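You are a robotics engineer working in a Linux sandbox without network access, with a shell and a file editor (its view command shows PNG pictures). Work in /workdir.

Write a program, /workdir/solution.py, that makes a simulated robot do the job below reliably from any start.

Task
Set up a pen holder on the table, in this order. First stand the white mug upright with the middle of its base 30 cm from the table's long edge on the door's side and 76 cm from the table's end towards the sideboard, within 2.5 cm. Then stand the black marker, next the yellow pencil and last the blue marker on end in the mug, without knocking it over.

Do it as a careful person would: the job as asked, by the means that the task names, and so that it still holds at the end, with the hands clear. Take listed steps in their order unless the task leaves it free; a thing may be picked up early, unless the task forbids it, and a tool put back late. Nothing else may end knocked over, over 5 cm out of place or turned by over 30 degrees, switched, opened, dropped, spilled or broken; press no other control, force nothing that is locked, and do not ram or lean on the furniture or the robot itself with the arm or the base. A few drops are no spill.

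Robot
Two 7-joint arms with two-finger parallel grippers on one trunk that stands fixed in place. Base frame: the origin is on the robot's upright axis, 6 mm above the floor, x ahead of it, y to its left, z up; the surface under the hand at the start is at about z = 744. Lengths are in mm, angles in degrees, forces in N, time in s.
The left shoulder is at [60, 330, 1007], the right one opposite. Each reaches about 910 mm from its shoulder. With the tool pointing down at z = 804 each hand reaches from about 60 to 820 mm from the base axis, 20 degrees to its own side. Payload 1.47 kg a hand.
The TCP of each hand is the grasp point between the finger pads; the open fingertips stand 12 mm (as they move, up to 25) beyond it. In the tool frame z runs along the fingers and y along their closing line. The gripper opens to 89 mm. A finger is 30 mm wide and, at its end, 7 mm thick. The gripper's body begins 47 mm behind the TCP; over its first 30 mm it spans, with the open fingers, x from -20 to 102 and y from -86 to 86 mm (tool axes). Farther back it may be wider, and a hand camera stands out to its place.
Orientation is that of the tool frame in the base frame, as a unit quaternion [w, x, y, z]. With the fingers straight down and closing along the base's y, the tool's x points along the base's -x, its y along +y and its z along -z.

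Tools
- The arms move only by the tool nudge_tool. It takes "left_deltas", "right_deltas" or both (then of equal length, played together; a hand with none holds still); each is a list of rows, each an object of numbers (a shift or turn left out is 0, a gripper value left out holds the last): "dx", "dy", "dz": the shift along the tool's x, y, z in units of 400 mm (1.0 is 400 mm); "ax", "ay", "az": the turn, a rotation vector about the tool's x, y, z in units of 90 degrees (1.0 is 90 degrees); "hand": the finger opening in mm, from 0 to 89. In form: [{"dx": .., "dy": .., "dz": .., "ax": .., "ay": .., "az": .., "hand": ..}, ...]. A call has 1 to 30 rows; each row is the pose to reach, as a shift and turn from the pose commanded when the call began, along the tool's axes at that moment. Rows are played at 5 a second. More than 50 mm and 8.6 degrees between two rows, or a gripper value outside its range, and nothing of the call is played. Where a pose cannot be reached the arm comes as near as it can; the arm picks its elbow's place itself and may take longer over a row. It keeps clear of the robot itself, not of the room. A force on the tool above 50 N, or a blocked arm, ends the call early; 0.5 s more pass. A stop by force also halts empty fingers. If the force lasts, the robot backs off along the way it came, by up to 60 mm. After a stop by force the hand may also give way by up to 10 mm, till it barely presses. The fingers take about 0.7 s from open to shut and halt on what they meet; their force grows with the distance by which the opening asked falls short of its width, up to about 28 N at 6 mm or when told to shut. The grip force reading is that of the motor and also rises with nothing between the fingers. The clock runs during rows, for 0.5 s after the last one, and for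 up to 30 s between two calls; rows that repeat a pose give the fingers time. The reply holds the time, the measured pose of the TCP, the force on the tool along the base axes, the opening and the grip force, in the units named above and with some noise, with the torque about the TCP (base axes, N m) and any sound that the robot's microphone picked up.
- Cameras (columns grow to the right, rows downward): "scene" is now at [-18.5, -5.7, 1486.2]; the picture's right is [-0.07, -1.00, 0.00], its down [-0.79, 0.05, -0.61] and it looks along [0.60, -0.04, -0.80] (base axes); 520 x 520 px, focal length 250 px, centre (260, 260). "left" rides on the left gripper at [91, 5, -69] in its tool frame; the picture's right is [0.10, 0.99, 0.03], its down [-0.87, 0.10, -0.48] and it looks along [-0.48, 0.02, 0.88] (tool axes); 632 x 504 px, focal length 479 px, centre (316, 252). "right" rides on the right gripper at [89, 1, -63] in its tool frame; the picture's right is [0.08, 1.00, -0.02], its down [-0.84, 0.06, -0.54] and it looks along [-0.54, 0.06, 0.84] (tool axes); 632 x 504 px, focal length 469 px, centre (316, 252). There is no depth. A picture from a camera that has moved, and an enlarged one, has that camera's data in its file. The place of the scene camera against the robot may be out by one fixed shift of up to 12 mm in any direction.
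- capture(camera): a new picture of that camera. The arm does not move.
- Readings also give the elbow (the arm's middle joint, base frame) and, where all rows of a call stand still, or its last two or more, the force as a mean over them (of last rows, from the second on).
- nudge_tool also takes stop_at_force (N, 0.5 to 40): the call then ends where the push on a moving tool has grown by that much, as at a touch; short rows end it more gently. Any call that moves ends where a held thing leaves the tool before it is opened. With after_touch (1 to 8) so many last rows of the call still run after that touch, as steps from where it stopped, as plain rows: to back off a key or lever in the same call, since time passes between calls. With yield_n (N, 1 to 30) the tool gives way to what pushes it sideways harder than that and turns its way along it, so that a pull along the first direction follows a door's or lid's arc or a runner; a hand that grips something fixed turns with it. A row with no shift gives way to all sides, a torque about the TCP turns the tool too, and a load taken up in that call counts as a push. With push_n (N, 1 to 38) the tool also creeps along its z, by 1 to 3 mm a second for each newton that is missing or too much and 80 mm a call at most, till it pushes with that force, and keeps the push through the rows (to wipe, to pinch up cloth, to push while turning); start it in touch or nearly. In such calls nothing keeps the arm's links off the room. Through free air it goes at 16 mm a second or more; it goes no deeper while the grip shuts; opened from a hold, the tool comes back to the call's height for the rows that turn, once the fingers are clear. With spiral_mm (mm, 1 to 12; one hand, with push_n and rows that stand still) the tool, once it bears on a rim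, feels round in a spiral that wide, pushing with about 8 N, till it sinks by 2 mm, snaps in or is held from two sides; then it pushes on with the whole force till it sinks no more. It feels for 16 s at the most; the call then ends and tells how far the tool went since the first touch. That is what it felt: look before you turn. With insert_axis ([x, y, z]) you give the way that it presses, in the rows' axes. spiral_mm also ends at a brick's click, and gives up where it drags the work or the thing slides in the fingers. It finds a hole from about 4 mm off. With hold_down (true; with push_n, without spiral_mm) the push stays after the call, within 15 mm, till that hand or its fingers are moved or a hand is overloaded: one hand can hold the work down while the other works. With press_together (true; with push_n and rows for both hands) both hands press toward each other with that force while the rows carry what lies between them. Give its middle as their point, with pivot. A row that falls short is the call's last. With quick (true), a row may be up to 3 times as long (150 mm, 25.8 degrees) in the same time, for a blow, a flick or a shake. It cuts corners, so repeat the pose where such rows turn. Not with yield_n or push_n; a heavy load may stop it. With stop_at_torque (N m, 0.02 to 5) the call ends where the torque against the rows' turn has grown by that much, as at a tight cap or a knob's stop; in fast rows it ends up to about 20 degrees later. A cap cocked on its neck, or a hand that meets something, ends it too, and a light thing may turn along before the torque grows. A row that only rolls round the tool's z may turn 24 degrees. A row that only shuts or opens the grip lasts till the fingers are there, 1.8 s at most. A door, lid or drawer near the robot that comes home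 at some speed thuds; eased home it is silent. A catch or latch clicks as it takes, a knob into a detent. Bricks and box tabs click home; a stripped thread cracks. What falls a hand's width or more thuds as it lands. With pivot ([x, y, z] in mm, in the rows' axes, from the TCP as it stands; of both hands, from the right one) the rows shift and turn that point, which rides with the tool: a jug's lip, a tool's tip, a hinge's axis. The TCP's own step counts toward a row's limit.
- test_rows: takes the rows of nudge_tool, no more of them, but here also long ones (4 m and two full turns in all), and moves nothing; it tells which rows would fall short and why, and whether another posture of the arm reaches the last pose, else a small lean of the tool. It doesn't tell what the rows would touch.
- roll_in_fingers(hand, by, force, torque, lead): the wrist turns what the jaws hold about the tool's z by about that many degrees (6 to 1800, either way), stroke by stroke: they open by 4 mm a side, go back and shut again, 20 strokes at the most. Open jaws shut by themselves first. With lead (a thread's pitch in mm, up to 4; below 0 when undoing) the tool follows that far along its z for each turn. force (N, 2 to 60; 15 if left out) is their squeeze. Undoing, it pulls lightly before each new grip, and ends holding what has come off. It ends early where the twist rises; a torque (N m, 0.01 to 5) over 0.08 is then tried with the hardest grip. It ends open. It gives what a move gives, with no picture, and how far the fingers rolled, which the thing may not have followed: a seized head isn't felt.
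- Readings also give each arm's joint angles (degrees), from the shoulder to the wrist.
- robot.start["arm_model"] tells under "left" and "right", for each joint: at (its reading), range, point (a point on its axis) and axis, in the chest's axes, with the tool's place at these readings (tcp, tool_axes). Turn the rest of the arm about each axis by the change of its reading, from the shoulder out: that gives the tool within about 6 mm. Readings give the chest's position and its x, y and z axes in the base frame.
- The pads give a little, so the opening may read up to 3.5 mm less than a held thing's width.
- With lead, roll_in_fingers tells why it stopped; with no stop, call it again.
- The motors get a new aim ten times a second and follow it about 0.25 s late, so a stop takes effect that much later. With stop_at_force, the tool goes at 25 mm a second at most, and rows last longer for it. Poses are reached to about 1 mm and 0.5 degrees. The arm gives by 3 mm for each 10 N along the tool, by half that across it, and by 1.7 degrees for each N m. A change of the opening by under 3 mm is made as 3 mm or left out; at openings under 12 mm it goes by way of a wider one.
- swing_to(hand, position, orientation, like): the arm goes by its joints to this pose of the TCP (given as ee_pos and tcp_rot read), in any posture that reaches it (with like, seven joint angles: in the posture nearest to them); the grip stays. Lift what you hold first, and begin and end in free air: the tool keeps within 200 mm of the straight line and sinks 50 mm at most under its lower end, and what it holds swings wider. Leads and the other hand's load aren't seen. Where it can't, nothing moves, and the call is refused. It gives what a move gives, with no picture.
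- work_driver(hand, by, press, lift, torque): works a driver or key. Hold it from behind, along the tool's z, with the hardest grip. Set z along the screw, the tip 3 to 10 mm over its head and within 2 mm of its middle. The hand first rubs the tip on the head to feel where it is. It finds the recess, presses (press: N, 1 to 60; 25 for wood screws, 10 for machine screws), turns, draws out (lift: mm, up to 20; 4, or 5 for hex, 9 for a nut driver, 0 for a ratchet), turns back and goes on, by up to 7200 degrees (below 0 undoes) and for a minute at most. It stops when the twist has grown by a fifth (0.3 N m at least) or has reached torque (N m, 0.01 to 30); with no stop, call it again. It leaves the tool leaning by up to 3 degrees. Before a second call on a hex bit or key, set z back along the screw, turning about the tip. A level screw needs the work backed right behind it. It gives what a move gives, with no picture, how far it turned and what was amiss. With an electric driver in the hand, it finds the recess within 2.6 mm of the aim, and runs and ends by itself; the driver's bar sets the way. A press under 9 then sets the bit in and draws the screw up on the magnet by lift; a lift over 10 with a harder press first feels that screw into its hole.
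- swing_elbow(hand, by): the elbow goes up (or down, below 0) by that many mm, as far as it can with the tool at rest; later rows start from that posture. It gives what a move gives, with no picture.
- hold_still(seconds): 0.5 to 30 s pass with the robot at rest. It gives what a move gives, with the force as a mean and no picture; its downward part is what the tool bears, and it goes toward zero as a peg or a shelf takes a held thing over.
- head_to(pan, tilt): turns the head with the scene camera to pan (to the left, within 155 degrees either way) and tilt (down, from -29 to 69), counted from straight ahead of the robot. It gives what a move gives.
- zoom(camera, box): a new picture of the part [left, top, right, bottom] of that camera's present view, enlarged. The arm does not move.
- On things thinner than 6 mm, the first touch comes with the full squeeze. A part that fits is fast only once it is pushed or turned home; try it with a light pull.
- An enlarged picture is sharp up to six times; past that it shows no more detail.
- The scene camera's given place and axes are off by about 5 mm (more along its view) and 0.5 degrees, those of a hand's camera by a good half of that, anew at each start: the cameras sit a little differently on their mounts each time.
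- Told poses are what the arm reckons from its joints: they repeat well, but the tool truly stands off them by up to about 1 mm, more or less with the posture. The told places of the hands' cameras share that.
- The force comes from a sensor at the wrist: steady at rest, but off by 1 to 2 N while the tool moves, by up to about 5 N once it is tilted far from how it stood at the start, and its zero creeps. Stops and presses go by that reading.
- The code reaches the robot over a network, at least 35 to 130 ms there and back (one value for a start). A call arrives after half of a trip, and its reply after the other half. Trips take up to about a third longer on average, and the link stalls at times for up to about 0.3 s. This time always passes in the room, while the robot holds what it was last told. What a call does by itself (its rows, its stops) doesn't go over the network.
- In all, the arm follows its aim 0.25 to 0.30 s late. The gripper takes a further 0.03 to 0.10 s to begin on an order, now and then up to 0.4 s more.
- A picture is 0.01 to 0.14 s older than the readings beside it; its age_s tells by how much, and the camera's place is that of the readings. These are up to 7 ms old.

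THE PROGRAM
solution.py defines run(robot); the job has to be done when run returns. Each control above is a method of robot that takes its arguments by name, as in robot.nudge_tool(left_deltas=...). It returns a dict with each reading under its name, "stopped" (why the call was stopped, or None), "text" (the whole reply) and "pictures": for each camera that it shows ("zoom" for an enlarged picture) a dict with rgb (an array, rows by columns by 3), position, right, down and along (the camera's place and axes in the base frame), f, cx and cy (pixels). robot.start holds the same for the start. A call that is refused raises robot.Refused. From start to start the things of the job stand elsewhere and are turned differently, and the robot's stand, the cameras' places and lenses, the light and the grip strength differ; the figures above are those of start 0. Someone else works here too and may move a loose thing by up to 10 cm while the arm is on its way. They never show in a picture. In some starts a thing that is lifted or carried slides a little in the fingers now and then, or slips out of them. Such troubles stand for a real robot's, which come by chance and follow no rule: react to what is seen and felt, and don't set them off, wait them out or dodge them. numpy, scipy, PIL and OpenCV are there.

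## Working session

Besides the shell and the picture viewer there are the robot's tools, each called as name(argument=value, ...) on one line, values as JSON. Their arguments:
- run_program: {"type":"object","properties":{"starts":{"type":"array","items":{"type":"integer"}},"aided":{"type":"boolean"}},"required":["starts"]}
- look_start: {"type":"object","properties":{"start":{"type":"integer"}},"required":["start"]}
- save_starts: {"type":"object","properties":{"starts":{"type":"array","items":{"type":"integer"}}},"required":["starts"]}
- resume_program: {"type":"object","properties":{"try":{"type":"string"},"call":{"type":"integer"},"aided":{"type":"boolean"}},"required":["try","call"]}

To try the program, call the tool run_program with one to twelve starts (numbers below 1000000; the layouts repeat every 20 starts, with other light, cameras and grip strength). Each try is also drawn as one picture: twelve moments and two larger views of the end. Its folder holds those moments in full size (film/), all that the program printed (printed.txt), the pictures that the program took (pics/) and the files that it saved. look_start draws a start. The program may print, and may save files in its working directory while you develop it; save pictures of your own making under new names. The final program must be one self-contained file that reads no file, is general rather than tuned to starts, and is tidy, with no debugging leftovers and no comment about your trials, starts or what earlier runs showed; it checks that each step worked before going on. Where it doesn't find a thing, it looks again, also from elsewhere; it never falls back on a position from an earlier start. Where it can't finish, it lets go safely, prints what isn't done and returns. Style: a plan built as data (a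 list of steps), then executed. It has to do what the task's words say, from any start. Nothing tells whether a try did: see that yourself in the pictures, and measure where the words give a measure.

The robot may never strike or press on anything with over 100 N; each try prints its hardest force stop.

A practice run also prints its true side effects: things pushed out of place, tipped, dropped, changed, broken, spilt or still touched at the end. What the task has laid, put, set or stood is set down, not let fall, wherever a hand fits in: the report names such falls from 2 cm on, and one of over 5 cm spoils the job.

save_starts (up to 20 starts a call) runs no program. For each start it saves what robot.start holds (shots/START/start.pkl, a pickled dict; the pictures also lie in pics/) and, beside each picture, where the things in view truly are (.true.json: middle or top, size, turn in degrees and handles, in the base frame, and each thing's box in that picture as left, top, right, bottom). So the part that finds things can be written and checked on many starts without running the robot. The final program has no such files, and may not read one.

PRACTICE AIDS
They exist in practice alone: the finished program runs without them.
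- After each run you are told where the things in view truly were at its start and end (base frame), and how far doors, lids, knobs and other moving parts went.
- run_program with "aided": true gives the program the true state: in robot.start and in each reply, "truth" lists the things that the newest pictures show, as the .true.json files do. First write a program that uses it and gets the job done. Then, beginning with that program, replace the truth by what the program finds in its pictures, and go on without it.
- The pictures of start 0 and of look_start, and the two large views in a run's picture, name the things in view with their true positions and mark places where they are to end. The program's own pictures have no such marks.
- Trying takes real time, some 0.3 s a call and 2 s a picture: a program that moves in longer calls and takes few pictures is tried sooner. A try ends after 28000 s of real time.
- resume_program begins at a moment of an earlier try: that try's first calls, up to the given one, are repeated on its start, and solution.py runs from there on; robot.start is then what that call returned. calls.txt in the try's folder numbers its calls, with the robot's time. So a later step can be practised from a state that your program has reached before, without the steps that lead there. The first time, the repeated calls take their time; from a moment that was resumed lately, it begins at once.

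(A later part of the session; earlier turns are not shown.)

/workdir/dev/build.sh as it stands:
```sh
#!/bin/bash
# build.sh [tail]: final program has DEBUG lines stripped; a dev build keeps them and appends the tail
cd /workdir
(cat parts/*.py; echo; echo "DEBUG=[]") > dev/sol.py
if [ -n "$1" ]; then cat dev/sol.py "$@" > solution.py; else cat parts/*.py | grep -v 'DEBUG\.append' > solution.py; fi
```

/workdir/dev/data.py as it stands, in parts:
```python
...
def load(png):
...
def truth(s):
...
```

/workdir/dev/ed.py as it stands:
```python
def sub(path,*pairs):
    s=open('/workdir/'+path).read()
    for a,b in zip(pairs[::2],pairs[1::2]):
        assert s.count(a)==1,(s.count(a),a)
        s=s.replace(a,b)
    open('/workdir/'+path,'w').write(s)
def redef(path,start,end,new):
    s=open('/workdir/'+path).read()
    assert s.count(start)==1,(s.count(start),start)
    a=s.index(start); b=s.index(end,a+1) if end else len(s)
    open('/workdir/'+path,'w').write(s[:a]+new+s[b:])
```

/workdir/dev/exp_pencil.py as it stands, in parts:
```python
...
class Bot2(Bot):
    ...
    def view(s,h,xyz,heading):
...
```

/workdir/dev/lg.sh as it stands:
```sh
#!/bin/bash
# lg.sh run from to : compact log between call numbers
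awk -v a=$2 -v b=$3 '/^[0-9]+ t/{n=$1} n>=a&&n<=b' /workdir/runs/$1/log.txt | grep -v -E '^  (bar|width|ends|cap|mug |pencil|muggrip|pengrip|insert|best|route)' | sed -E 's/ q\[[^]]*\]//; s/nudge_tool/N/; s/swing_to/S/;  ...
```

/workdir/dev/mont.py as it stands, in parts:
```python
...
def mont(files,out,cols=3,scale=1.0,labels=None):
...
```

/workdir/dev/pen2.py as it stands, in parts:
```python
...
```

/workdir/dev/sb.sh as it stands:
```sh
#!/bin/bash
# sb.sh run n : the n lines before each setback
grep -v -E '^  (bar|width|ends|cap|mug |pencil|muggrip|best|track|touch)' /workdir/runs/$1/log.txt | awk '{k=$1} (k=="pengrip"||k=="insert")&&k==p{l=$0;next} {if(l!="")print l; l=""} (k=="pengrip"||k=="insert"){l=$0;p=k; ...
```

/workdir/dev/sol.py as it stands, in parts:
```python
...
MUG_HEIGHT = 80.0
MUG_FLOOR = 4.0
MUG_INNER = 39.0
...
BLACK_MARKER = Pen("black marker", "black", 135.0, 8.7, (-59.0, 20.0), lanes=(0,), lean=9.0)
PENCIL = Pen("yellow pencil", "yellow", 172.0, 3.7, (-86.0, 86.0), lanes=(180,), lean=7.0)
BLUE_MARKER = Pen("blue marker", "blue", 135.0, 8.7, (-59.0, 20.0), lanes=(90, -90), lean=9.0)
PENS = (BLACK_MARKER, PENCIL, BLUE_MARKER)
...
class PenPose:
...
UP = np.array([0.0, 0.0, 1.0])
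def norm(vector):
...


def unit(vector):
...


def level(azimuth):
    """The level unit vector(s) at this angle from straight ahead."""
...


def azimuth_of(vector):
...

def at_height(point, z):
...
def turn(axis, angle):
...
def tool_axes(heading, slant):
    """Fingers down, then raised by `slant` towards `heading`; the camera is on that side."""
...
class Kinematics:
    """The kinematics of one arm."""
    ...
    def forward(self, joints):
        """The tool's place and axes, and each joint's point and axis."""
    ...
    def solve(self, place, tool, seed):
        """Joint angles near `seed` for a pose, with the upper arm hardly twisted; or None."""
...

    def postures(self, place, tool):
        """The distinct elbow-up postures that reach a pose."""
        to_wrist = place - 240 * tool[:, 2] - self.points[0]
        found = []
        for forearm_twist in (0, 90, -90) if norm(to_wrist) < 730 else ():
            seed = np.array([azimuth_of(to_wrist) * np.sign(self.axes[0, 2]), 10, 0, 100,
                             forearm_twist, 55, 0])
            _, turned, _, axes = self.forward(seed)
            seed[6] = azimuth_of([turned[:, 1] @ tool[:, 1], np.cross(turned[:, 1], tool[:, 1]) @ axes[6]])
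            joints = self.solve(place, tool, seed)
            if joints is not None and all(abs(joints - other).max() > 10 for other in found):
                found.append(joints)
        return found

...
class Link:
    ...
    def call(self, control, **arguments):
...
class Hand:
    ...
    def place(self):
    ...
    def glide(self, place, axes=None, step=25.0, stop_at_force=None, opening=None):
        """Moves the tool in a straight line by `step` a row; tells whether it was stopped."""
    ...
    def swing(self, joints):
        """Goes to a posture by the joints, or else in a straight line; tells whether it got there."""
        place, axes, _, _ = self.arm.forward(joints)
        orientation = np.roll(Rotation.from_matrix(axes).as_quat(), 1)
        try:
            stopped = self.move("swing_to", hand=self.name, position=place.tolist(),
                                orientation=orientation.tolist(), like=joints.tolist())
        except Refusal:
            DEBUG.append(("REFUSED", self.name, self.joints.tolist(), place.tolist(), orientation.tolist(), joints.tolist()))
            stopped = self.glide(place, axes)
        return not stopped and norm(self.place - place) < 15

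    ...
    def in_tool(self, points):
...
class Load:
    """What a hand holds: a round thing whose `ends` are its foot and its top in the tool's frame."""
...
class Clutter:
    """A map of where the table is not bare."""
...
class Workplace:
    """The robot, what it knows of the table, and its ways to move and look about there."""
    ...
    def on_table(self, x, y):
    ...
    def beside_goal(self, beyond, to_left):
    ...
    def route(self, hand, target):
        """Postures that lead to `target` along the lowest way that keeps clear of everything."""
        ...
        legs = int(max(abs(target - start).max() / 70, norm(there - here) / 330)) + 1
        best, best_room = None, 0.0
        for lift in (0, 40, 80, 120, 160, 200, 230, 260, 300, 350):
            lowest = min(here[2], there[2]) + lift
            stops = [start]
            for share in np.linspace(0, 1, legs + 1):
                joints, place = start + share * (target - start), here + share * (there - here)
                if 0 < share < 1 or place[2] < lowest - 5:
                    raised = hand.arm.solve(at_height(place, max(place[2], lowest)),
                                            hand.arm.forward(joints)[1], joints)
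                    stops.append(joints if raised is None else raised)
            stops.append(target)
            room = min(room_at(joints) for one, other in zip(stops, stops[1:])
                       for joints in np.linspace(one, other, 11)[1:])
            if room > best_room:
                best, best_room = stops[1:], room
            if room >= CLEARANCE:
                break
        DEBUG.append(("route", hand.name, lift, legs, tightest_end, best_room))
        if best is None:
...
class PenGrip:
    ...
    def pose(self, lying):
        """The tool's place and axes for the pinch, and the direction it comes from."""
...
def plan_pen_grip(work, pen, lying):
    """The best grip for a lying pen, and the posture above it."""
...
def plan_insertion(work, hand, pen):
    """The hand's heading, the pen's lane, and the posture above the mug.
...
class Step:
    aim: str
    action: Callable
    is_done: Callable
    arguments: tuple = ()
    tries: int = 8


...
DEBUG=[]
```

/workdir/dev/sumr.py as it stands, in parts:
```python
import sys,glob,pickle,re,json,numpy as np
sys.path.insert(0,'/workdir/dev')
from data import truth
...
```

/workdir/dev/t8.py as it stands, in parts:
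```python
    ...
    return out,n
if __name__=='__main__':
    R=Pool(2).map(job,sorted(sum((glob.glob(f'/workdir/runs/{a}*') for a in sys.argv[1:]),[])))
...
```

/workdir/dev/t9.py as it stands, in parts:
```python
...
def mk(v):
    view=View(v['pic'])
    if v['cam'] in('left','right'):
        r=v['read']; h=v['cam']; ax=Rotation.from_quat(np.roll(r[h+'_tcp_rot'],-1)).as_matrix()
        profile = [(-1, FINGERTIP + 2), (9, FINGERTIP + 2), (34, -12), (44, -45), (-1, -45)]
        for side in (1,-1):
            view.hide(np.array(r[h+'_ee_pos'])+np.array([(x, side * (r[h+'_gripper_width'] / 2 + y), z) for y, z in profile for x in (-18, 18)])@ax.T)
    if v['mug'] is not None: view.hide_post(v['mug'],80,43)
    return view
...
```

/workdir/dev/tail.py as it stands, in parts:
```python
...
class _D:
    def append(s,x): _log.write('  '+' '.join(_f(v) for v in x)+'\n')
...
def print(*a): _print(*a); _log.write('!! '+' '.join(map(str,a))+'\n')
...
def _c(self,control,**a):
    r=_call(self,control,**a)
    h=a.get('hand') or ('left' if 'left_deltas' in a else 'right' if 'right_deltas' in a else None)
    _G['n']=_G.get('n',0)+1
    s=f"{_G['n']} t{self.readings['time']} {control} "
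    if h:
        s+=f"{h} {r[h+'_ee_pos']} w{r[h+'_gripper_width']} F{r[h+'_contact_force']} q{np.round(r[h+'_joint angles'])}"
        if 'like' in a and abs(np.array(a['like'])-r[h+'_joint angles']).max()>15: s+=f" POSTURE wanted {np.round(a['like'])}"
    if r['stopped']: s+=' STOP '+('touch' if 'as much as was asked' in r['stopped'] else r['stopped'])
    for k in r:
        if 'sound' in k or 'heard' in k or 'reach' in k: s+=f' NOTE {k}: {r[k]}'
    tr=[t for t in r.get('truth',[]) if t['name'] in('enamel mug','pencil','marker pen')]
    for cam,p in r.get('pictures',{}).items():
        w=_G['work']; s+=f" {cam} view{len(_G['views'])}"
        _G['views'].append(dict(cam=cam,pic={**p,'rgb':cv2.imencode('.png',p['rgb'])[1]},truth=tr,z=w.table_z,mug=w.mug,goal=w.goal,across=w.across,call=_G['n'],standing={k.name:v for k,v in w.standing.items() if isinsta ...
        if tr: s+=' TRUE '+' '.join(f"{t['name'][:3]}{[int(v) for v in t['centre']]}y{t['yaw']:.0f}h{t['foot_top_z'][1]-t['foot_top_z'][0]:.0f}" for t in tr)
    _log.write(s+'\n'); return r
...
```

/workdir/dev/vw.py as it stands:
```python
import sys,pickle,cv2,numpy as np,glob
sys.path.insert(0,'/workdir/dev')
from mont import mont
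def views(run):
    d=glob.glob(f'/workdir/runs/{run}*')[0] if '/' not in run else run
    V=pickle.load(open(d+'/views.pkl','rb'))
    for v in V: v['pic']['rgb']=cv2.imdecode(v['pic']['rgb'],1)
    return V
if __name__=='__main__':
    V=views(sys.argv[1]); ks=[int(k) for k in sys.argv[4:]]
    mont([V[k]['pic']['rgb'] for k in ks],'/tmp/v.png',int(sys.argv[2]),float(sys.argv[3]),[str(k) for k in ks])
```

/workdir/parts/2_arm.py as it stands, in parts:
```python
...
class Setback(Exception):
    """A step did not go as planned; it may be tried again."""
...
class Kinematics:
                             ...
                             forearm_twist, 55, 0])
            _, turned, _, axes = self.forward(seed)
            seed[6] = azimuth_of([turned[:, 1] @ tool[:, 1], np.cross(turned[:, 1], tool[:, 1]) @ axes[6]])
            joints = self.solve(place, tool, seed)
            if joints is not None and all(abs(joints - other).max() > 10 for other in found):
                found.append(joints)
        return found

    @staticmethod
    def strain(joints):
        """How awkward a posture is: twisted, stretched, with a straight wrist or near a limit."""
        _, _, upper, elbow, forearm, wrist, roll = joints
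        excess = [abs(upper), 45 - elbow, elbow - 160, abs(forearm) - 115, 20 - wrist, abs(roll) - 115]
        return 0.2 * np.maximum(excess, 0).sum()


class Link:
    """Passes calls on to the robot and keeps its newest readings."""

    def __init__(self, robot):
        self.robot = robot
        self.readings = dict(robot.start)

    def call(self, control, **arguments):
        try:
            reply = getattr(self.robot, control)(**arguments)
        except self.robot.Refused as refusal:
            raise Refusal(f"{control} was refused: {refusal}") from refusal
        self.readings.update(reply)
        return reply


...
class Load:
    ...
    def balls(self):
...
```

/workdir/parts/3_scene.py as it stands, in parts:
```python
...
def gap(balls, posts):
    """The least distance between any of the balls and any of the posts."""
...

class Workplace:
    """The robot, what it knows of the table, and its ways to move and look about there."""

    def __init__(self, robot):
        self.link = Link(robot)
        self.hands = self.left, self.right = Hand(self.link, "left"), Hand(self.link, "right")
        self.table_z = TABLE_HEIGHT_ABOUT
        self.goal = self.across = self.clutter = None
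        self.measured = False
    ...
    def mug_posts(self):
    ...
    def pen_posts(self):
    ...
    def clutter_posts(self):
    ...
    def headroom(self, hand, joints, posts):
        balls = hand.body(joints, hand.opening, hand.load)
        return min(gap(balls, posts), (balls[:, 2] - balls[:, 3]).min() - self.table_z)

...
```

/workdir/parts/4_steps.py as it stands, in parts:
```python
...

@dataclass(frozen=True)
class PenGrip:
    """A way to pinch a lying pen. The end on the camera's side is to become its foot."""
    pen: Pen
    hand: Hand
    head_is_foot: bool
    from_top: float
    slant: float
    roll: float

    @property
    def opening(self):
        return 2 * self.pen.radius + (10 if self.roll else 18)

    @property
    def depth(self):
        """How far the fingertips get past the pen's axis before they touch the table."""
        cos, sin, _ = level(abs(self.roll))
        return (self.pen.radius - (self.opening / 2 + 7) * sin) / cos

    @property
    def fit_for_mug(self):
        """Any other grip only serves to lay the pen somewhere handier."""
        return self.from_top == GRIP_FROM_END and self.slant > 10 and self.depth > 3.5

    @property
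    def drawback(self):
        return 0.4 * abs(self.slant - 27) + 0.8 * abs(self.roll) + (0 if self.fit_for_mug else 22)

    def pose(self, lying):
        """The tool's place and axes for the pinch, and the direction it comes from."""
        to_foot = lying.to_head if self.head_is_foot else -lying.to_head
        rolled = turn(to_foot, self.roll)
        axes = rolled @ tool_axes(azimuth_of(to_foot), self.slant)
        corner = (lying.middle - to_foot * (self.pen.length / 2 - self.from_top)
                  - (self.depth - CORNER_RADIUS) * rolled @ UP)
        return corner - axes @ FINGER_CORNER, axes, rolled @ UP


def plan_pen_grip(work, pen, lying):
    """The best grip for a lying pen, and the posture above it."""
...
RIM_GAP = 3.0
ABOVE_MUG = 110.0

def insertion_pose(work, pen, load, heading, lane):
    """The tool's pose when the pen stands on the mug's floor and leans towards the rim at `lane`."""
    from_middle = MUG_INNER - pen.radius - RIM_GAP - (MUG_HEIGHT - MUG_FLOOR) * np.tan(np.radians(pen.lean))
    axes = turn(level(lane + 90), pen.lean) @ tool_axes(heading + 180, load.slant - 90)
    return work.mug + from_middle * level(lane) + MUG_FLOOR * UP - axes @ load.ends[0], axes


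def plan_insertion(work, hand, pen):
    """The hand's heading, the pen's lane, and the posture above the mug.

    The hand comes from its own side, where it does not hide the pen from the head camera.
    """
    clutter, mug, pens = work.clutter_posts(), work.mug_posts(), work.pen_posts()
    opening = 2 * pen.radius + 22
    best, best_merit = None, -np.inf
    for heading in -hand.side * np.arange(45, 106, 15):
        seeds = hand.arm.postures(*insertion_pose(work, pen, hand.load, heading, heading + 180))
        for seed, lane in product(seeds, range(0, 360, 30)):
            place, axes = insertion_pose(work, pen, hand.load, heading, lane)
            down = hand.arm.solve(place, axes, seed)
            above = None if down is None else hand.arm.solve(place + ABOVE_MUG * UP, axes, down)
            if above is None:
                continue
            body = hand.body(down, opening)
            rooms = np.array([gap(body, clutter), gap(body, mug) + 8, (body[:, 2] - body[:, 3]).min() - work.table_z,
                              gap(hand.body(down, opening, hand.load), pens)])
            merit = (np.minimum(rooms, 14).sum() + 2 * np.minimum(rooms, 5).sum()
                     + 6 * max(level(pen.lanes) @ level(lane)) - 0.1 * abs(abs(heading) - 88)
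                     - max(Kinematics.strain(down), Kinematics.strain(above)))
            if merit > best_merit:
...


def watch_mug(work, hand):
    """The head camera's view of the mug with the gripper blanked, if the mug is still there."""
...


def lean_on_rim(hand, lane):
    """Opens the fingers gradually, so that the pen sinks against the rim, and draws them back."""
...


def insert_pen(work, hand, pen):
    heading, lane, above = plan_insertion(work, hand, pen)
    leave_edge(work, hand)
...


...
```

```bash
cd /workdir && python3 - <<'E'
import sys; sys.path.insert(0,'dev')
from ed import *
sub('parts/2_arm.py','''            stopped = self.glide(place, axes)
''','''            stopped = any(self.glide(*self.arm.forward(between)[:2])
                          for between in np.linspace(self.joints, joints, 5)[1:])
''','or else in a straight line; tells','or else in short lines; tells',
'''    def postures(self''','''    def shifted(self, joints, place):
        """A like posture with the tool at `place`, or nearer by as much as keeps the elbow bent."""
        outward = level(azimuth_of(place - self.points[0]))
        for shortfall in (0, 35, 70, 120, 180):
            found = self.solve(place - shortfall * outward, self.forward(joints)[1], joints)
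            if found is not None and found[3] > 32:
                return found
        return joints

    def postures(self''')
sub('parts/3_scene.py','''                    raised = hand.arm.solve(at_height(place, max(place[2], lowest)),
                                            hand.arm.forward(joints)[1], joints)
                    stops.append(joints if raised is None else raised)
''','''                    stops.append(hand.arm.shifted(joints, at_height(place, max(place[2], lowest))))
''')
sub('parts/5_plan.py','tries: int = 8','tries: int = 14')
E
dev/build.sh dev/tail.py; cat dev/data.py; cat > dev/t12.py <<'E'
# offline stress of grip, insertion and route planning
import sys,pickle,time,numpy as np
sys.path.insert(0,'/workdir/dev')
import sol
from sol import *
from data import truth
from multiprocessing import Pool
np.set_printoptions(precision=0,suppress=True)
class R: pass
def put(hand,j,w):
    p,a,_,_=hand.arm.forward(j); r=hand.link.readings; n=hand.name
    r[n+'_ee_pos']=p; r[n+'_tcp_rot']=np.roll(Rotation.from_matrix(a).as_quat(),1); r[n+'_joint angles']=j; r[n+'_gripper_width']=w
def job(s):
    rb=R(); rb.start=pickle.load(open(f'/workdir/shots/{s}/start.pkl','rb')); rng=np.random.default_rng(s); out=[]
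    T=truth(s); T=T.values() if isinstance(T,dict) else T
    t=[t for t in T if t['name']=='table top'][0]; c=np.array(t.get('top',t.get('centre')))
    for it in range(int(sys.argv[1])):
        w=Workplace(rb); w.table_z=c[2]; w.across=level(t['yaw']+90); w.goal=c-165*w.across; w.mug=w.goal.copy(); w.handle=rng.uniform(-30,30)
        w.clutter=Clutter(w.goal-300*w.across-760*np.cross(UP,w.across),w.across)
        pen=PENS[it%3]
        def st(p,lane):
            if rng.random()<.6: f=(39-p.radius-76*np.tan(np.radians(12)))*level(lane)
            else: lane=rng.uniform(0,360); f=-(39-p.radius)*level(lane)
            f=f+4*UP; return np.array([f,f+p.length*unit((39-p.radius)*level(lane)+80*UP-f)])
        if it%3>0: w.standing[BLACK_MARKER]=st(BLACK_MARKER,0)
        if it%3>1: w.standing[PENCIL]=st(PENCIL,180)
        while True:
            m=w.beside_goal(rng.uniform(-275,110),rng.uniform(-420,480))
            if norm(m-w.goal)>140: break
        ly=PenPose(m+pen.radius*UP,level(rng.uniform(0,360))); tag=f'{s} {pen.colour} {m[:2]} az{azimuth_of(ly.to_head):.0f}'
        try:
            g,above=plan_pen_grip(w,pen,ly); h=g.hand
            pk=h.arm.postures(w.on_table(280,600*h.side)+310*UP,tool_axes(50*h.side,0)); put(h,min(pk,key=Kinematics.strain),g.opening); w.route(h,above); r0=sol.DEBUG[-1][-1]
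            p,a,b=g.pose(ly); put(h,h.arm.solve(p,a,above),2*pen.radius)
            ends=h.in_tool(ly.ends(pen))*[1,0,1]; h.load=Load(pen.name,ends[::-1] if g.head_is_foot else ends,pen.radius)
            put(h,h.arm.solve(p+45*UP,a,above),2*pen.radius)
            if not g.fit_for_mug: out.append(('relay',tag,r0,0,0)); continue
            hd,lane,ab=plan_insertion(w,h,pen); ins=[x for x in sol.DEBUG if x[0]=='insert'][-1]
            w.route(h,ab); x=sol.DEBUG[-1]; out.append(('ok',tag+f' {h.name} {hd}/{lane} {ins[3]}',min(r0,x[-1]),x[2],ins[3].min()))
        except Setback as e: out.append((str(e),tag,0,0,0))
        sol.DEBUG.clear()
    return out
if __name__=='__main__':
    O=sum(Pool(2).map(job,range(20)),[])
    print(Counter(o[0] for o in O),Counter(o[3] for o in O))
    for o in O:
        if o[2]<22 or (o[0]=='ok' and o[4]<2): print(o)
E
time python3 dev/t12.py 12
```

```text
import json,glob,os,numpy as np,cv2
def load(png):
    p=json.load(open(png[:-4]+'.json')); p['rgb']=cv2.imread(png)[:,:,::-1].copy(); return p
def truth(s):
    T=json.load(open(f'/workdir/shots/{s%20}/pics/000_scene.true.json'))['things']
    hv=lambda a:np.array([np.cos(np.radians(a)),np.sin(np.radians(a)),0])
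    top=T[1]; z=top['top'][2]; ac=hv(top['yaw']+90)
    d=dict(z=z,across=ac,along=hv(top['yaw']),goal=np.array(top['top'])-165*ac,mug=np.r_[T[0]['centre'][:2],z]-16*hv(T[0]['yaw']),handle=T[0]['yaw'])
    for n,t in zip(('black marker','yellow pencil','blue marker'),T[2:5]): d[n]=(np.array(t['centre']),t['yaw'])
    return d
def show(v,c,az,a,b,st):
    from sol import grid,level
    im=v.colours(grid(np.array(c,float),level(az-90),np.arange(-b,b,st),level(az),np.arange(-a,a,st)))
    return np.clip(np.exp(np.nan_to_num(im))-12,0,255).astype('u1')multiprocessing.pool.RemoteTraceback: 
"""
Traceback (most recent call last):
  File "/workdir/dev/t12.py", line 16, in job
    t=[t for t in T if t['name']=='table top'][0]; c=np.array(t.get('top',t.get('centre')))
                       ~^^^^^^^^
TypeError: 'float' object is not subscriptable
"""

The above exception was the direct cause of the following exception:

Traceback (most recent call last):
  File "/workdir/dev/t12.py", line 44, in <module>
    O=sum(Pool(2).map(job,range(20)),[])
          ~~~~~~~~~~~^^^^^^^^^^^^^^^
TypeError: 'float' object is not subscriptable

real	0m0.716s
user	0m0.655s
sys	0m0.111s
```

```bash
cd /workdir && python3 - <<'E'
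import sys; sys.path.insert(0,'dev')
from ed import *
sub('dev/t12.py',"""; T=T.values() if isinstance(T,dict) else T
    t=[t for t in T if t['name']=='table top'][0]; c=np.array(t.get('top',t.get('centre')))""","",
"w.table_z=c[2]; w.across=level(t['yaw']+90); w.goal=c-165*w.across;","w.table_z=T['z']; w.across=T['across']; w.goal=T['goal'];")
E
time python3 dev/t12.py 12
```

```text
Counter({'ok': 240}) Counter({160: 115, 200: 90, 230: 15, 120: 13, 260: 5, 350: 2})
('ok', '0 blue [487. -39.] az-40 right 90/270 [inf 18. 16.  4.]', np.float64(6.278446050349292), 350, np.float64(4.049204007873996))
('ok', '1 blue [ 691. -377.] az-71 right 90/120 [inf 18. 53. -2.]', np.float64(34.0), 230, np.float64(-1.938229094299464))
('ok', '1 blue [702. 178.] az-13 left -90/30 [inf 16. 28. -2.]', np.float64(34.0), 200, np.float64(-1.5955290054782294))
('ok', '2 blue [655. 360.] az158 left -90/150 [inf 19. 30. -1.]', np.float64(38.25035497319534), 160, np.float64(-0.7162591253228783))
('ok', '2 blue [570. 456.] az-147 left -90/60 [inf 18. 23. -1.]', np.float64(31.85801925572444), 160, np.float64(-1.1838841361595875))
('ok', '3 blue [679. 352.] az37 left -90/120 [inf 18. 21. -4.]', np.float64(34.437494103645946), 200, np.float64(-3.78975670310429))
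('ok', '3 blue [ 692. -288.] az-13 right 90/120 [inf 18. 58. -1.]', np.float64(35.932078324561374), 200, np.float64(-0.7806821202551788))
('ok', '4 blue [681. 577.] az133 left -90/90 [inf 18. 20. -1.]', np.float64(34.17453374930243), 160, np.float64(-0.9174781465259052))
('ok', '4 blue [611. 259.] az-22 left -90/30 [inf 19. 30. -1.]', np.float64(38.51607395559009), 160, np.float64(-0.8577933060166529))
('ok', '4 blue [752. 511.] az142 left -90/60 [inf 18. 22. -1.]', np.float64(38.223442229589764), 160, np.float64(-0.8047173704473529))
('ok', '5 blue [589. 189.] az137 left -90/30 [inf 16. 23. -2.]', np.float64(35.45683567376304), 200, np.float64(-1.6755984389695255))
('ok', '6 blue [ 712. -317.] az75 right 75/240 [inf 18. 22. -3.]', np.float64(38.95652984158063), 200, np.float64(-3.4348143725493347))
('ok', '6 blue [372. 240.] az-72 right 90/300 [inf 18. 24. -1.]', np.float64(35.35495867787323), 200, np.float64(-0.9329618785918505))
('ok', '7 blue [ 464. -448.] az69 right 90/270 [inf 18. 15. -1.]', np.float64(34.17578785470384), 160, np.float64(-0.7335582291491995))
('ok', '7 blue [ 599. -406.] az140 right 90/0 [inf 19. 36. -1.]', np.float64(34.74976744892764), 200, np.float64(-0.7400209545026044))
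('ok', '8 blue [498.  75.] az-176 left -90/30 [inf 19. 30. -1.]', np.float64(19.118319077506403), 350, np.float64(-0.9055401076680241))
('ok', '9 blue [ 699. -408.] az136 right 90/90 [inf 21. 54. -1.]', np.float64(32.16381174750154), 160, np.float64(-1.1886461781350413))
('ok', '10 blue [685. 436.] az-24 left -90/30 [inf 16. 32. -1.]', np.float64(37.6089357044212), 160, np.float64(-0.6928873804186999))
('ok', '10 blue [ 561. -190.] az49 right 90/330 [inf 17. 29. -1.]', np.float64(30.501706855081064), 120, np.float64(-0.6940577516781836))
('ok', '10 blue [517. -29.] az100 left -90/60 [inf 18. 25. -1.]', np.float64(38.95648669438407), 200, np.float64(-1.115250824247358))
('ok', '11 blue [ 342. -349.] az-1 left -90/330 [inf 17. 48. -1.]', np.float64(31.85783191585124), 230, np.float64(-1.0817291042156434))
('ok', '12 blue [515. 333.] az-122 left -90/60 [inf 17. 21. -1.]', np.float64(31.60102525235686), 200, np.float64(-1.259010279790644))
('ok', '12 blue [646. 434.] az102 left -90/300 [inf 18. 56. -1.]', np.float64(35.88500962106373), 160, np.float64(-0.7922616210126208))
('ok', '12 blue [543. 446.] az-65 left -90/120 [inf 18. 21. -1.]', np.float64(34.0), 160, np.float64(-1.0889767348261437))
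('ok', '13 blue [ 581. -302.] az-67 right 90/300 [inf 18. 23. -1.]', np.float64(33.675153752049425), 160, np.float64(-0.6121529113823065))
('ok', '13 blue [ 541. -138.] az13 left -90/330 [inf 17. 53. -1.]', np.float64(36.822510764359194), 230, np.float64(-0.5517406444790964))
('ok', '14 blue [513. 140.] az-10 right 90/120 [inf 18. 50. -3.]', np.float64(36.0604882530118), 160, np.float64(-2.7056284643469093))
('ok', '14 blue [ 723. -294.] az-63 right 60/180 [inf 19. 21. -1.]', np.float64(37.44445416853141), 200, np.float64(-0.6655600260157719))
('ok', '14 blue [ 522. -378.] az-78 right 90/60 [inf 18. 51. -1.]', np.float64(32.02482073194351), 200, np.float64(-0.8113373650966942))
('ok', '14 blue [ 493. -397.] az-25 right 75/120 [inf 18. 47.  1.]', np.float64(30.912300671233208), 200, np.float64(0.6335028240474614))
('ok', '15 blue [557. 307.] az149 left -90/60 [inf 17. 20. -1.]', np.float64(38.95740419194506), 160, np.float64(-1.2973844648335522))
('ok', '16 blue [682. 148.] az-71 left -90/120 [inf 18. 22. -1.]', np.float64(34.0), 160, np.float64(-0.6050026653504688))
('ok', '16 blue [443. 444.] az-95 left -90/90 [inf 18. 19.  0.]', np.float64(32.805735265954496), 200, np.float64(0.22966950744110903))
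('ok', '17 blue [ 596. -159.] az159 right 75/150 [inf 19. 45.  2.]', np.float64(36.17959137080746), 200, np.float64(1.8128694979395945))
('ok', '18 blue [689. 242.] az-135 left -90/60 [inf 18. 17. -1.]', np.float64(37.75616650491649), 200, np.float64(-1.0199240951353339))
('ok', '18 blue [634. 398.] az43 left -90/90 [inf 18. 14.  1.]', np.float64(34.0), 230, np.float64(0.9209497293173321))
('ok', '18 blue [679. 314.] az-104 left -90/120 [inf 18. 16. -1.]', np.float64(34.0), 230, np.float64(-1.1143731404682562))
('ok', '19 blue [ 385. -405.] az-130 right 90/120 [inf 18. 55. -2.]', np.float64(31.972903557334416), 120, np.float64(-2.013689752757567))
real	1m33.269s
user	2m51.963s
sys	0m1.238s
```

```bash
cd /workdir && python3 dev/pen2.py 015; python3 - <<'E'
import sys; sys.path.insert(0,'dev')
from ed import *
redef('parts/4_steps.py','def insertion_pose','def watch_mug','''@dataclass(frozen=True)
class Insertion:
    """The hand points along `heading`; the pen stands on the floor and leans towards `lane`."""
    heading: float
    lane: float
    lean: float

    def pose(self, mug, load):
        run = (MUG_HEIGHT - MUG_FLOOR) * np.tan(np.radians(self.lean))
        foot = mug + (MUG_INNER - load.radius - RIM_GAP - run) * level(self.lane) + MUG_FLOOR * UP
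        axes = turn(level(self.lane + 90), self.lean) @ tool_axes(self.heading + 180, load.slant - 90)
        return foot - axes @ load.ends[0], axes


def plan_insertion(work, hand, pen):
    """The best way to put the held pen in, and the posture above the mug.

    The hand comes from its own side, where it does not hide the pen from the head camera.
    """
    clutter, mug, pens = work.clutter_posts(), work.mug_posts(), work.pen_posts()
    opening = 2 * pen.radius + 22
    best, best_merit = None, -np.inf
    for heading in -hand.side * np.arange(45, 106, 15):
        seeds = hand.arm.postures(*Insertion(heading, heading + 180, pen.lean).pose(work.mug, hand.load))
        for seed, lane, lean in product(seeds, range(0, 360, 30), (pen.lean, 3.0)):
            insertion = Insertion(heading, lane, lean)
            place, axes = insertion.pose(work.mug, hand.load)
            down = hand.arm.solve(place, axes, seed)
            above = None if down is None else hand.arm.solve(place + ABOVE_MUG * UP, axes, down)
            if above is None:
                continue
            body = hand.body(down, opening)
            rooms = np.array([gap(body, clutter), gap(body, mug) + 8, lowest_point(body) - work.table_z,
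                              gap(hand.body(down, opening, hand.load), pens)])
            merit = (np.minimum(rooms, 14).sum() + 2 * np.minimum(rooms, 5).sum()
                     + 6 * max(level(pen.lanes) @ level(lane)) + 1.5 * lean - 0.1 * abs(abs(heading) - 88)
                     - max(strain(down), strain(above)))
            if merit > best_merit:
                best, best_merit = (insertion, above), merit
                DEBUG.append(("insert", heading, f"{lane}/{lean:.0f}", rooms, merit, down.round()))
    if best is None:
        raise Setback(f"the {pen.name} cannot be turned upright over the mug")
    return best


''')
sub('parts/4_steps.py','heading, lane, above = plan_insertion','insertion, above = plan_insertion',
'insertion_pose(work, pen, hand.load, heading, lane)','insertion.pose(work.mug, hand.load)','    lean_on_rim(hand, lane)','    lean_on_rim(hand, insertion.lane)')
redef('parts/2_arm.py','    @staticmethod','class Link','''
def strain(joints):
    """How awkward a posture is: twisted, stretched, with a straight wrist or near a limit."""
    _, _, upper, elbow, forearm, wrist, roll = joints
    excess = [abs(upper), 45 - elbow, elbow - 160, abs(forearm) - 115, 20 - wrist, abs(roll) - 115]
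    return 0.2 * np.maximum(excess, 0).sum()


''')
sub('parts/3_scene.py','(balls[:, 2] - balls[:, 3]).min() - self.table_z','lowest_point(balls) - self.table_z',
'class Workplace:','''def lowest_point(balls):
    return (balls[:, 2] - balls[:, 3]).min()


class Workplace:''')
sub('dev/t12.py','hd,lane,ab=plan_insertion(w,h,pen)','I,ab=plan_insertion(w,h,pen); hd,lane=I.heading,(I.lane,I.lean)')
E
sed -i 's/Kinematics\.strain/strain/g' parts/*.py dev/t12.py; dev/build.sh dev/tail.py; python3 dev/t12.py 6 | cut -c1-150
```

```text
015_start28 (-28,18)y-36 er -90/150 a-0.9,0.0 (-29,18)y-36 blue -90/120 (-30,17)y-28 (-33,12)y-3
015_start30 (-35,-1)y5 (-35,-0)y5 pt -90/180 a1.1,-1.0 (-34,-0)y6 (-34,-5)y34 blue 90/270 (-34,-5)y35
015_start32 (-31,-2)y-1 pt -90/180 a0.8,-3.2 (-31,-1)y0 (-33,-1)y1 blue -90/120
015_start33 (-32,-4)y-15 er -90/180 a-1.6,-3.2 (-32,-4)y-18 SLID blue 90/210
015_start34 (-32,1)y0 er 90/180 a1.8,-2.0 (-32,1)y-1 (-35,-0)y-1 blue 90/240
015_start36 (-32,-7)y-38 pt -90/180 a-4.6,-1.2 (-33,-0)y-7 (-34,-0)y-6 blue 90/240 (-34,-0)y-7
Counter({'ok': 120}) Counter({160: 61, 200: 41, 120: 7, 230: 6, 260: 4, 350: 1})
('ok', '0 blue [487. -39.] az-40 right 90/(270, 9.0) [inf 18. 16.  4.]', np.float64(6.278446050349292), 350, np.float64(4.049204007873996))
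('ok', '14 blue [513. 140.] az-10 right 75/(300, 3.0) [inf 21. 28.  1.]', np.float64(34.0), 160, np.float64(1.242958301238481))
```

```bash
cd /workdir && cat > dev/x2.py <<'E'

_ts=take_stock
def take_stock(work):
    _ts(work)
    n=_G['ts']=_G.get('ts',0)+1
    if n==1:
        for pan in (150,-150,100,-100): work.link.call('head_to',pan=pan,tilt=15)
        work.link.call('head_to',pan=0,tilt=52)
        _G['goal']=work.goal.copy()
        work.goal=at_height(work.lying[BLUE_MARKER].middle,work.table_z)+[25,10,0]
    if PENCIL in work.standing and 'goal' in _G:
        work.goal=_G.pop('goal')
E
dev/build.sh dev/tail.py dev/x2.py
```

```text
(no output)
```

run_program(starts=[1,10], aided=true)

```text
start 1: the program ran to its end; ended at 500 s after 302 calls; force stops 0; side effects: none; picture: runs/016_start1/film.png
truly, at the start (base frame, mm): enamel mug middle [584.0, -281.0, 787.0], turned 8.0 degrees; table top top [857.0, -148.0, 747.0], turned -97.0 degrees; marker pen middle [477.0, 144.0, 756.0], turned 83.0 degrees; pencil middle [621.0, 145.0, 751.0], turned 25.0 degrees; marker pen middle [556.0, -24.0, 756.0], turned 171.0 degrees
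truly, at the end (base frame, mm): enamel mug middle [708.0, -126.0, 787.0], turned 11.0 degrees; table top top [857.0, -148.0, 747.0], turned -97.0 degrees; marker pen middle [692.0, -142.0, 807.0], turned 70.0 degrees; pencil middle [667.0, -135.0, 816.0], turned -18.0 degrees; marker pen middle [674.0, -119.0, 818.0], turned -86.0 degrees; ruler middle [465.0, -604.0, 748.0], turned -97.0 degrees; lid middle [655.0, -828.0, 957.0], turned -87.0 degrees
truly, parts that move: lighter trigger slides from 0 (shut) to 8 (open) mm: -0 at the start, -0 to -0 on the way, -0 at the end; lighter gas slide slides from 0 (shut) to 12 (open) mm: 0.1 at the start, 0.1 to 0.1 on the way, 0.1 at the end; dial turns from 0 (shut) to 355 (open) degrees: 0 at the start, 0 to 0 on the way, 0 at the end; red strip turns from 0 (shut) to -41 (open) degrees: 1.1 at the start, 0.7 to 1.1 on the way, 0.7 at the end; red strip turns from 0 (shut) to -41 (open) degrees: 1.1 at the start, 1.1 to 1.1 on the way, 1.1 at the end; red strip turns from 0 (shut) to -41 (open) degrees: 1.1 at the start, 1.1 to 1.1 on the way, 1.1 at the end; red strip turns from 0 (shut) to -41 (open) degrees: 0.5 at the start, 0.5 to 0.5 on the way, 0.5 at the end; red strip turns from 0 (shut) to -41 (open) degrees: -0 at the start, -0 to -0 on the way, -0 at the end
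The pen holder is set up.

start 10: the program ran to its end; ended at 497 s after 297 calls; force stops 0; side effects: none; picture: runs/016_start10/film.png
truly, at the start (base frame, mm): enamel mug middle [612.0, -185.0, 793.0], turned -13.0 degrees; table top top [868.0, 129.0, 754.0], turned -84.0 degrees; marker pen middle [530.0, 190.0, 763.0], turned 138.0 degrees; pencil middle [505.0, 343.0, 757.0], turned -41.0 degrees; marker pen middle [578.0, 70.0, 763.0], turned 36.0 degrees; ruler middle [538.0, -450.0, 755.0], turned -89.0 degrees
truly, at the end (base frame, mm): enamel mug middle [720.0, 111.0, 793.0], turned -11.0 degrees; marker pen middle [704.0, 95.0, 817.0], turned -71.0 degrees; marker pen middle [721.0, 103.0, 825.0], turned -19.0 degrees; ruler middle [538.0, -450.0, 755.0], turned -89.0 degrees
truly, parts that move: dial turns from 0 (shut) to 355 (open) degrees: 0 at the start, 0 to 0 on the way, 0 at the end; lighter trigger slides from 0 (shut) to 8 (open) mm: -0 at the start, -0 to -0 on the way, -0 at the end; lighter gas slide slides from 0 (shut) to 12 (open) mm: 0.1 at the start, 0.1 to 0.1 on the way, 0.1 at the end; B-marked fuel tab turns from 0 (shut) to 100 (open) degrees: 0 at the start, 0 to 0 on the way, 0 at the end; red strip turns from 0 (shut) to -41 (open) degrees: -0.3 at the start, -0.3 to -0.3 on the way, -0.3 at the end; red strip turns from 0 (shut) to -41 (open) degrees: -0.2 at the start, -0.2 to -0.2 on the way, -0.2 at the end; red strip turns from 0 (shut) to -41 (open) degrees: 0.1 at the start, 0.1 to 0.1 on the way, 0.1 at the end; red strip turns from 0 (shut) to -41 (open) degrees: 0.2 at the start, 0.2 to 0.2 on the way, 0.2 at the end
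Setback: the fingers met something at the mug's rim.
The pen holder is set up.
```

```bash
cd /workdir && python3 dev/sumr.py 016; grep -E 'head_to|inmug' runs/016_start10/log.txt | cut -c1-60; dev/sb.sh 016_start10 5 Setback 220; python3 - <<'E'
import sys,re; sys.path.insert(0,'/workdir/dev')
from vw import *
V=views('016_start10'); L=open('/workdir/runs/016_start10/log.txt').read()
ks=[int(k) for k in re.findall(r'head_to.*?scene view(\d+)',L)][1:5]+[int(k) for k in re.findall(r'inmug view\d+ view(\d+)',L)][-4:]
mont([V[k]['pic']['rgb'] for k in ks],'/tmp/v.png',4,0.6,[str(k) for k in ks])
E
```

```text
016_start1 mugerr3.2 m136@-3 | m136@-3 p171@-174 | m120@-91 p135@-167 | m120@-91 p135@-167 m135@151  
      90/0/9 a1.4 s81/81 f2.5 | -90/180/7 a-0.4 s92/92 f-0.4 | -90/150/3 a-0.5 s72/71 f-1.8   
016_start10 mugerr2.8 m137@-7 | m137@-7 p172@-179 | m137@-7 p171@-179 | m127@-94 p133@-175 | m126@-91 p134@175 m136@-34  
      -90/0/9 a0.9 s95/95 f1.8 | -90/180/7 a0.6 s96/96 f-4.1 | 60/330/3 a2.4 s63/63 f17.6 ['bluFFT']  
1 t1.2 head_to 
  inmug view11 view13 [ 596.7 -183.1  753.5] [-12.   -3.6   
57 t87.7 head_to 
58 t92.3 head_to 
59 t96.4 head_to 
60 t99.9 head_to 
61 t102.2 head_to 
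  inmug view21 view23 [ 595.9 -183.2  753.5] [-12.8  -3.7   
  inmug view30 view32 [602.3  80.8 753.5] [-12.4  -8.4   0. 
  inmug view44 view46 [602.6  81.6 753.5] [-12.1  -7.5   0. 
  inmug view58 view60 [602.6  81.8 753.5] [-12.1  -7.2   0. 
  inmug view67 view69 [603.1  82.3 753.5] [-11.7  -6.8   0. 
  inmug view76 view78 [704.5 112.7 753.5] [-14.6  -8.6   0. 
  inmug view95 view97 [705.1 113.6 753.5] [-13.8  -7.8   0. 
205 t344.8 S right [562.4,73.8,998.2] w31.8 q[ 31 26 2 82 23 63 -74.]
206 t344.8 capture  right view65 TRUE ena[618,80,793]y-13h80 mar[630,80,825]y-2h137 pen[569,83,843]y6h172 mar[418,114,762]y-31h19
207 t351.9 N right [563.8,73.2,876.7] w31.8 q[ 29 32 4 92 26 48 -81.]
208 t351.9 capture  right view66 TRUE ena[618,80,793]y-13h80 mar[630,80,825]y-2h137 pen[569,83,843]y6h172 mar[418,114,762]y-31h19
209 t353.7 N right [563.9,73.3,874.0] w31.8 q[ 29 32 4 92 26 48 -81.] STOP touch
!! Setback: the fingers met something at the mug's rim.
```

View /tmp/v.png

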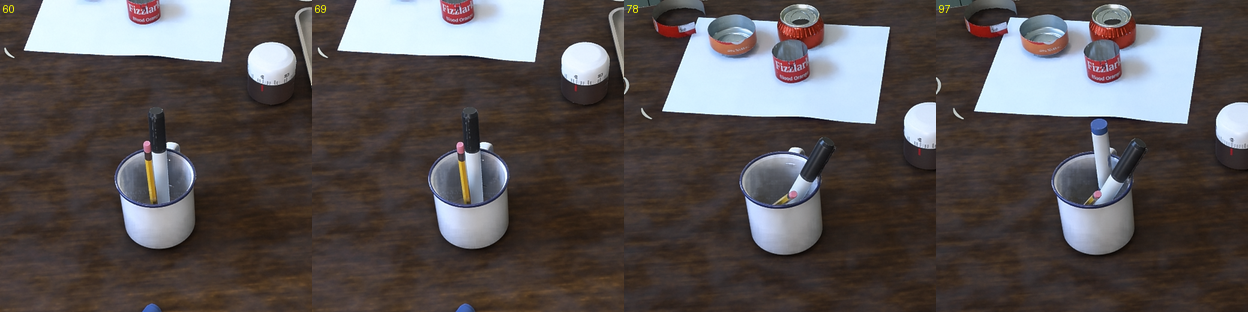

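```bash
cd /workdir && for s in 1 10; do awk '/^  muggrip/{l=$0;next} l!=""{print l; l=""}' runs/016_start$s/log.txt; done; python3 dev/vw.py 016_start10 2 0.8 65 66
```

```text
  muggrip left -20 -90 24 0 36.11 39.25
  muggrip left 20 90 12 0 1.43 17.95
  muggrip left -20 -90 24 0 39.02 39.25
  muggrip right 60 90 24 0 4.30 22.78
  muggrip left 0 90 12 0 4.20 22.68
```

View /tmp/v.png

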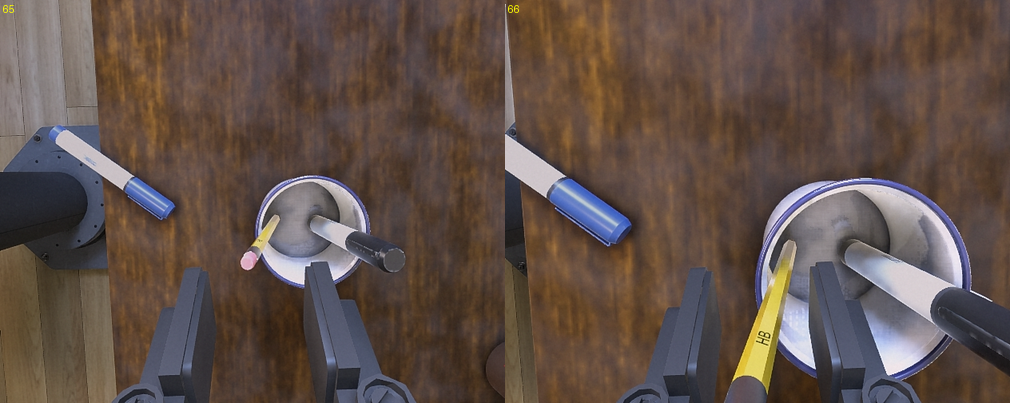

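```bash
cd /workdir && dev/lg.sh 016_start10 66 92 | grep -v -E 'signs|zoom' | cut -c1-170
```

```text
66 t110.4 N left [530.6,83.1,1020.6] w35.5 F[0.2,0.1,0.0]
67 t112.2 S left [535.2,64.9,951.3] w35.1 F[0.2,0.4,0.1]
68 t114.2 S left [539.8,45.5,882.1] w35.1 F[0.0,0.1,0.2]
69 t114.2 capture  left view19 TRUE ena[612,-185,793]y-13h80 mar[530,190,763]y138h19 pen[505,343,757]y-41h8 mar[578,70,763]y36h19
  track 1.00 [ 0.4 -0.6  0. ] [0.6 0.4 0. ]
70 t117.8 N left [540.3,45.3,812.9] w35.1 F[0.3,0.3,0.2]
71 t117.8 capture  left view20 TRUE ena[612,-185,793]y-13h80 mar[530,190,763]y138h19 pen[505,343,757]y-41h8 mar[578,70,763]y36h19
  track 1.00 [ 0.4 -0.5  0. ] [0.2 0.1 0. ]
72 t119.8 N left [541.5,44.6,791.8] w35.1 F[0.2,0.3,0.3]
73 t122.8 N left [541.5,44.4,781.9] w35.1 F[0.2,0.1,0.6] STOP touch
  touch [ 0.2 -0.3 -0.5]
74 t124.2 N left [541.5,44.4,782.4] w16.6 F[0.3,0.7,1.8]
75 t126.1 N left [540.8,44.9,826.8] w16.6 F[0.3,0.1,0.1]
76 t127.7 S left [541.2,45.4,866.8] w16.6 F[0.2,-0.1,0.1]
77 t130.5 S left [460.2,90.6,866.5] w16.6 F[0.3,0.3,0.0]
78 t132.4 S left [379.2,137.2,866.0] w16.6 F[0.3,0.3,0.1]
79 t133.5 S left [379.6,136.8,826.9] w16.6 F[-0.1,0.1,0.2]
80 t139.2 N left [379.7,137.6,782.3] w16.6 F[-0.2,0.5,0.8] STOP touch
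81 t140.6 N left [379.8,137.5,782.4] w31.4 F[0.0,0.2,-0.1]
82 t142.7 N left [379.1,137.2,862.4] w31.4 F[0.0,0.2,0.0]
83 t145.2 S left [467.6,-10.9,926.7] w31.4 F[0.1,0.3,0.0]
84 t147.0 S left [555.3,-159.2,990.6] w31.4 F[0.1,-0.1,0.3]
85 t149.7 N left [555.2,-160.3,990.7] w88.4 F[-0.1,0.4,0.1]
86 t149.7 capture  left view21 TRUE ena[612,-185,793]y-13h80 mar[530,190,763]y138h19 pen[505,343,757]y-41h8 mar[418,114,762]y-31h19
87 t152.1 S left [464.5,94.0,1015.3] w88.4 F[0.4,0.1,0.5]
88 t154.5 S left [372.6,345.7,1039.5] w88.4 F[0.1,0.1,0.2]
89 t156.3 S left [279.5,599.9,1064.1] w88.4 F[0.1,0.4,0.2]
90 t156.3 capture  scene view22 TRUE ena[612,-185,793]y-13h80 mar[530,190,763]y138h19 pen[505,343,757]y-41h8 mar[418,114,762]y-31h19
  inmug view21 view23 [ 595.9 -183.2  753.5] [-12.8  -3.7   0. ] True
92 t156.3 capture  scene view24 TRUE ena[612,-185,793]y-13h80 mar[530,190,763]y138h19 pen[505,343,757]y-41h8 mar[418,114,762]y-31h19
```

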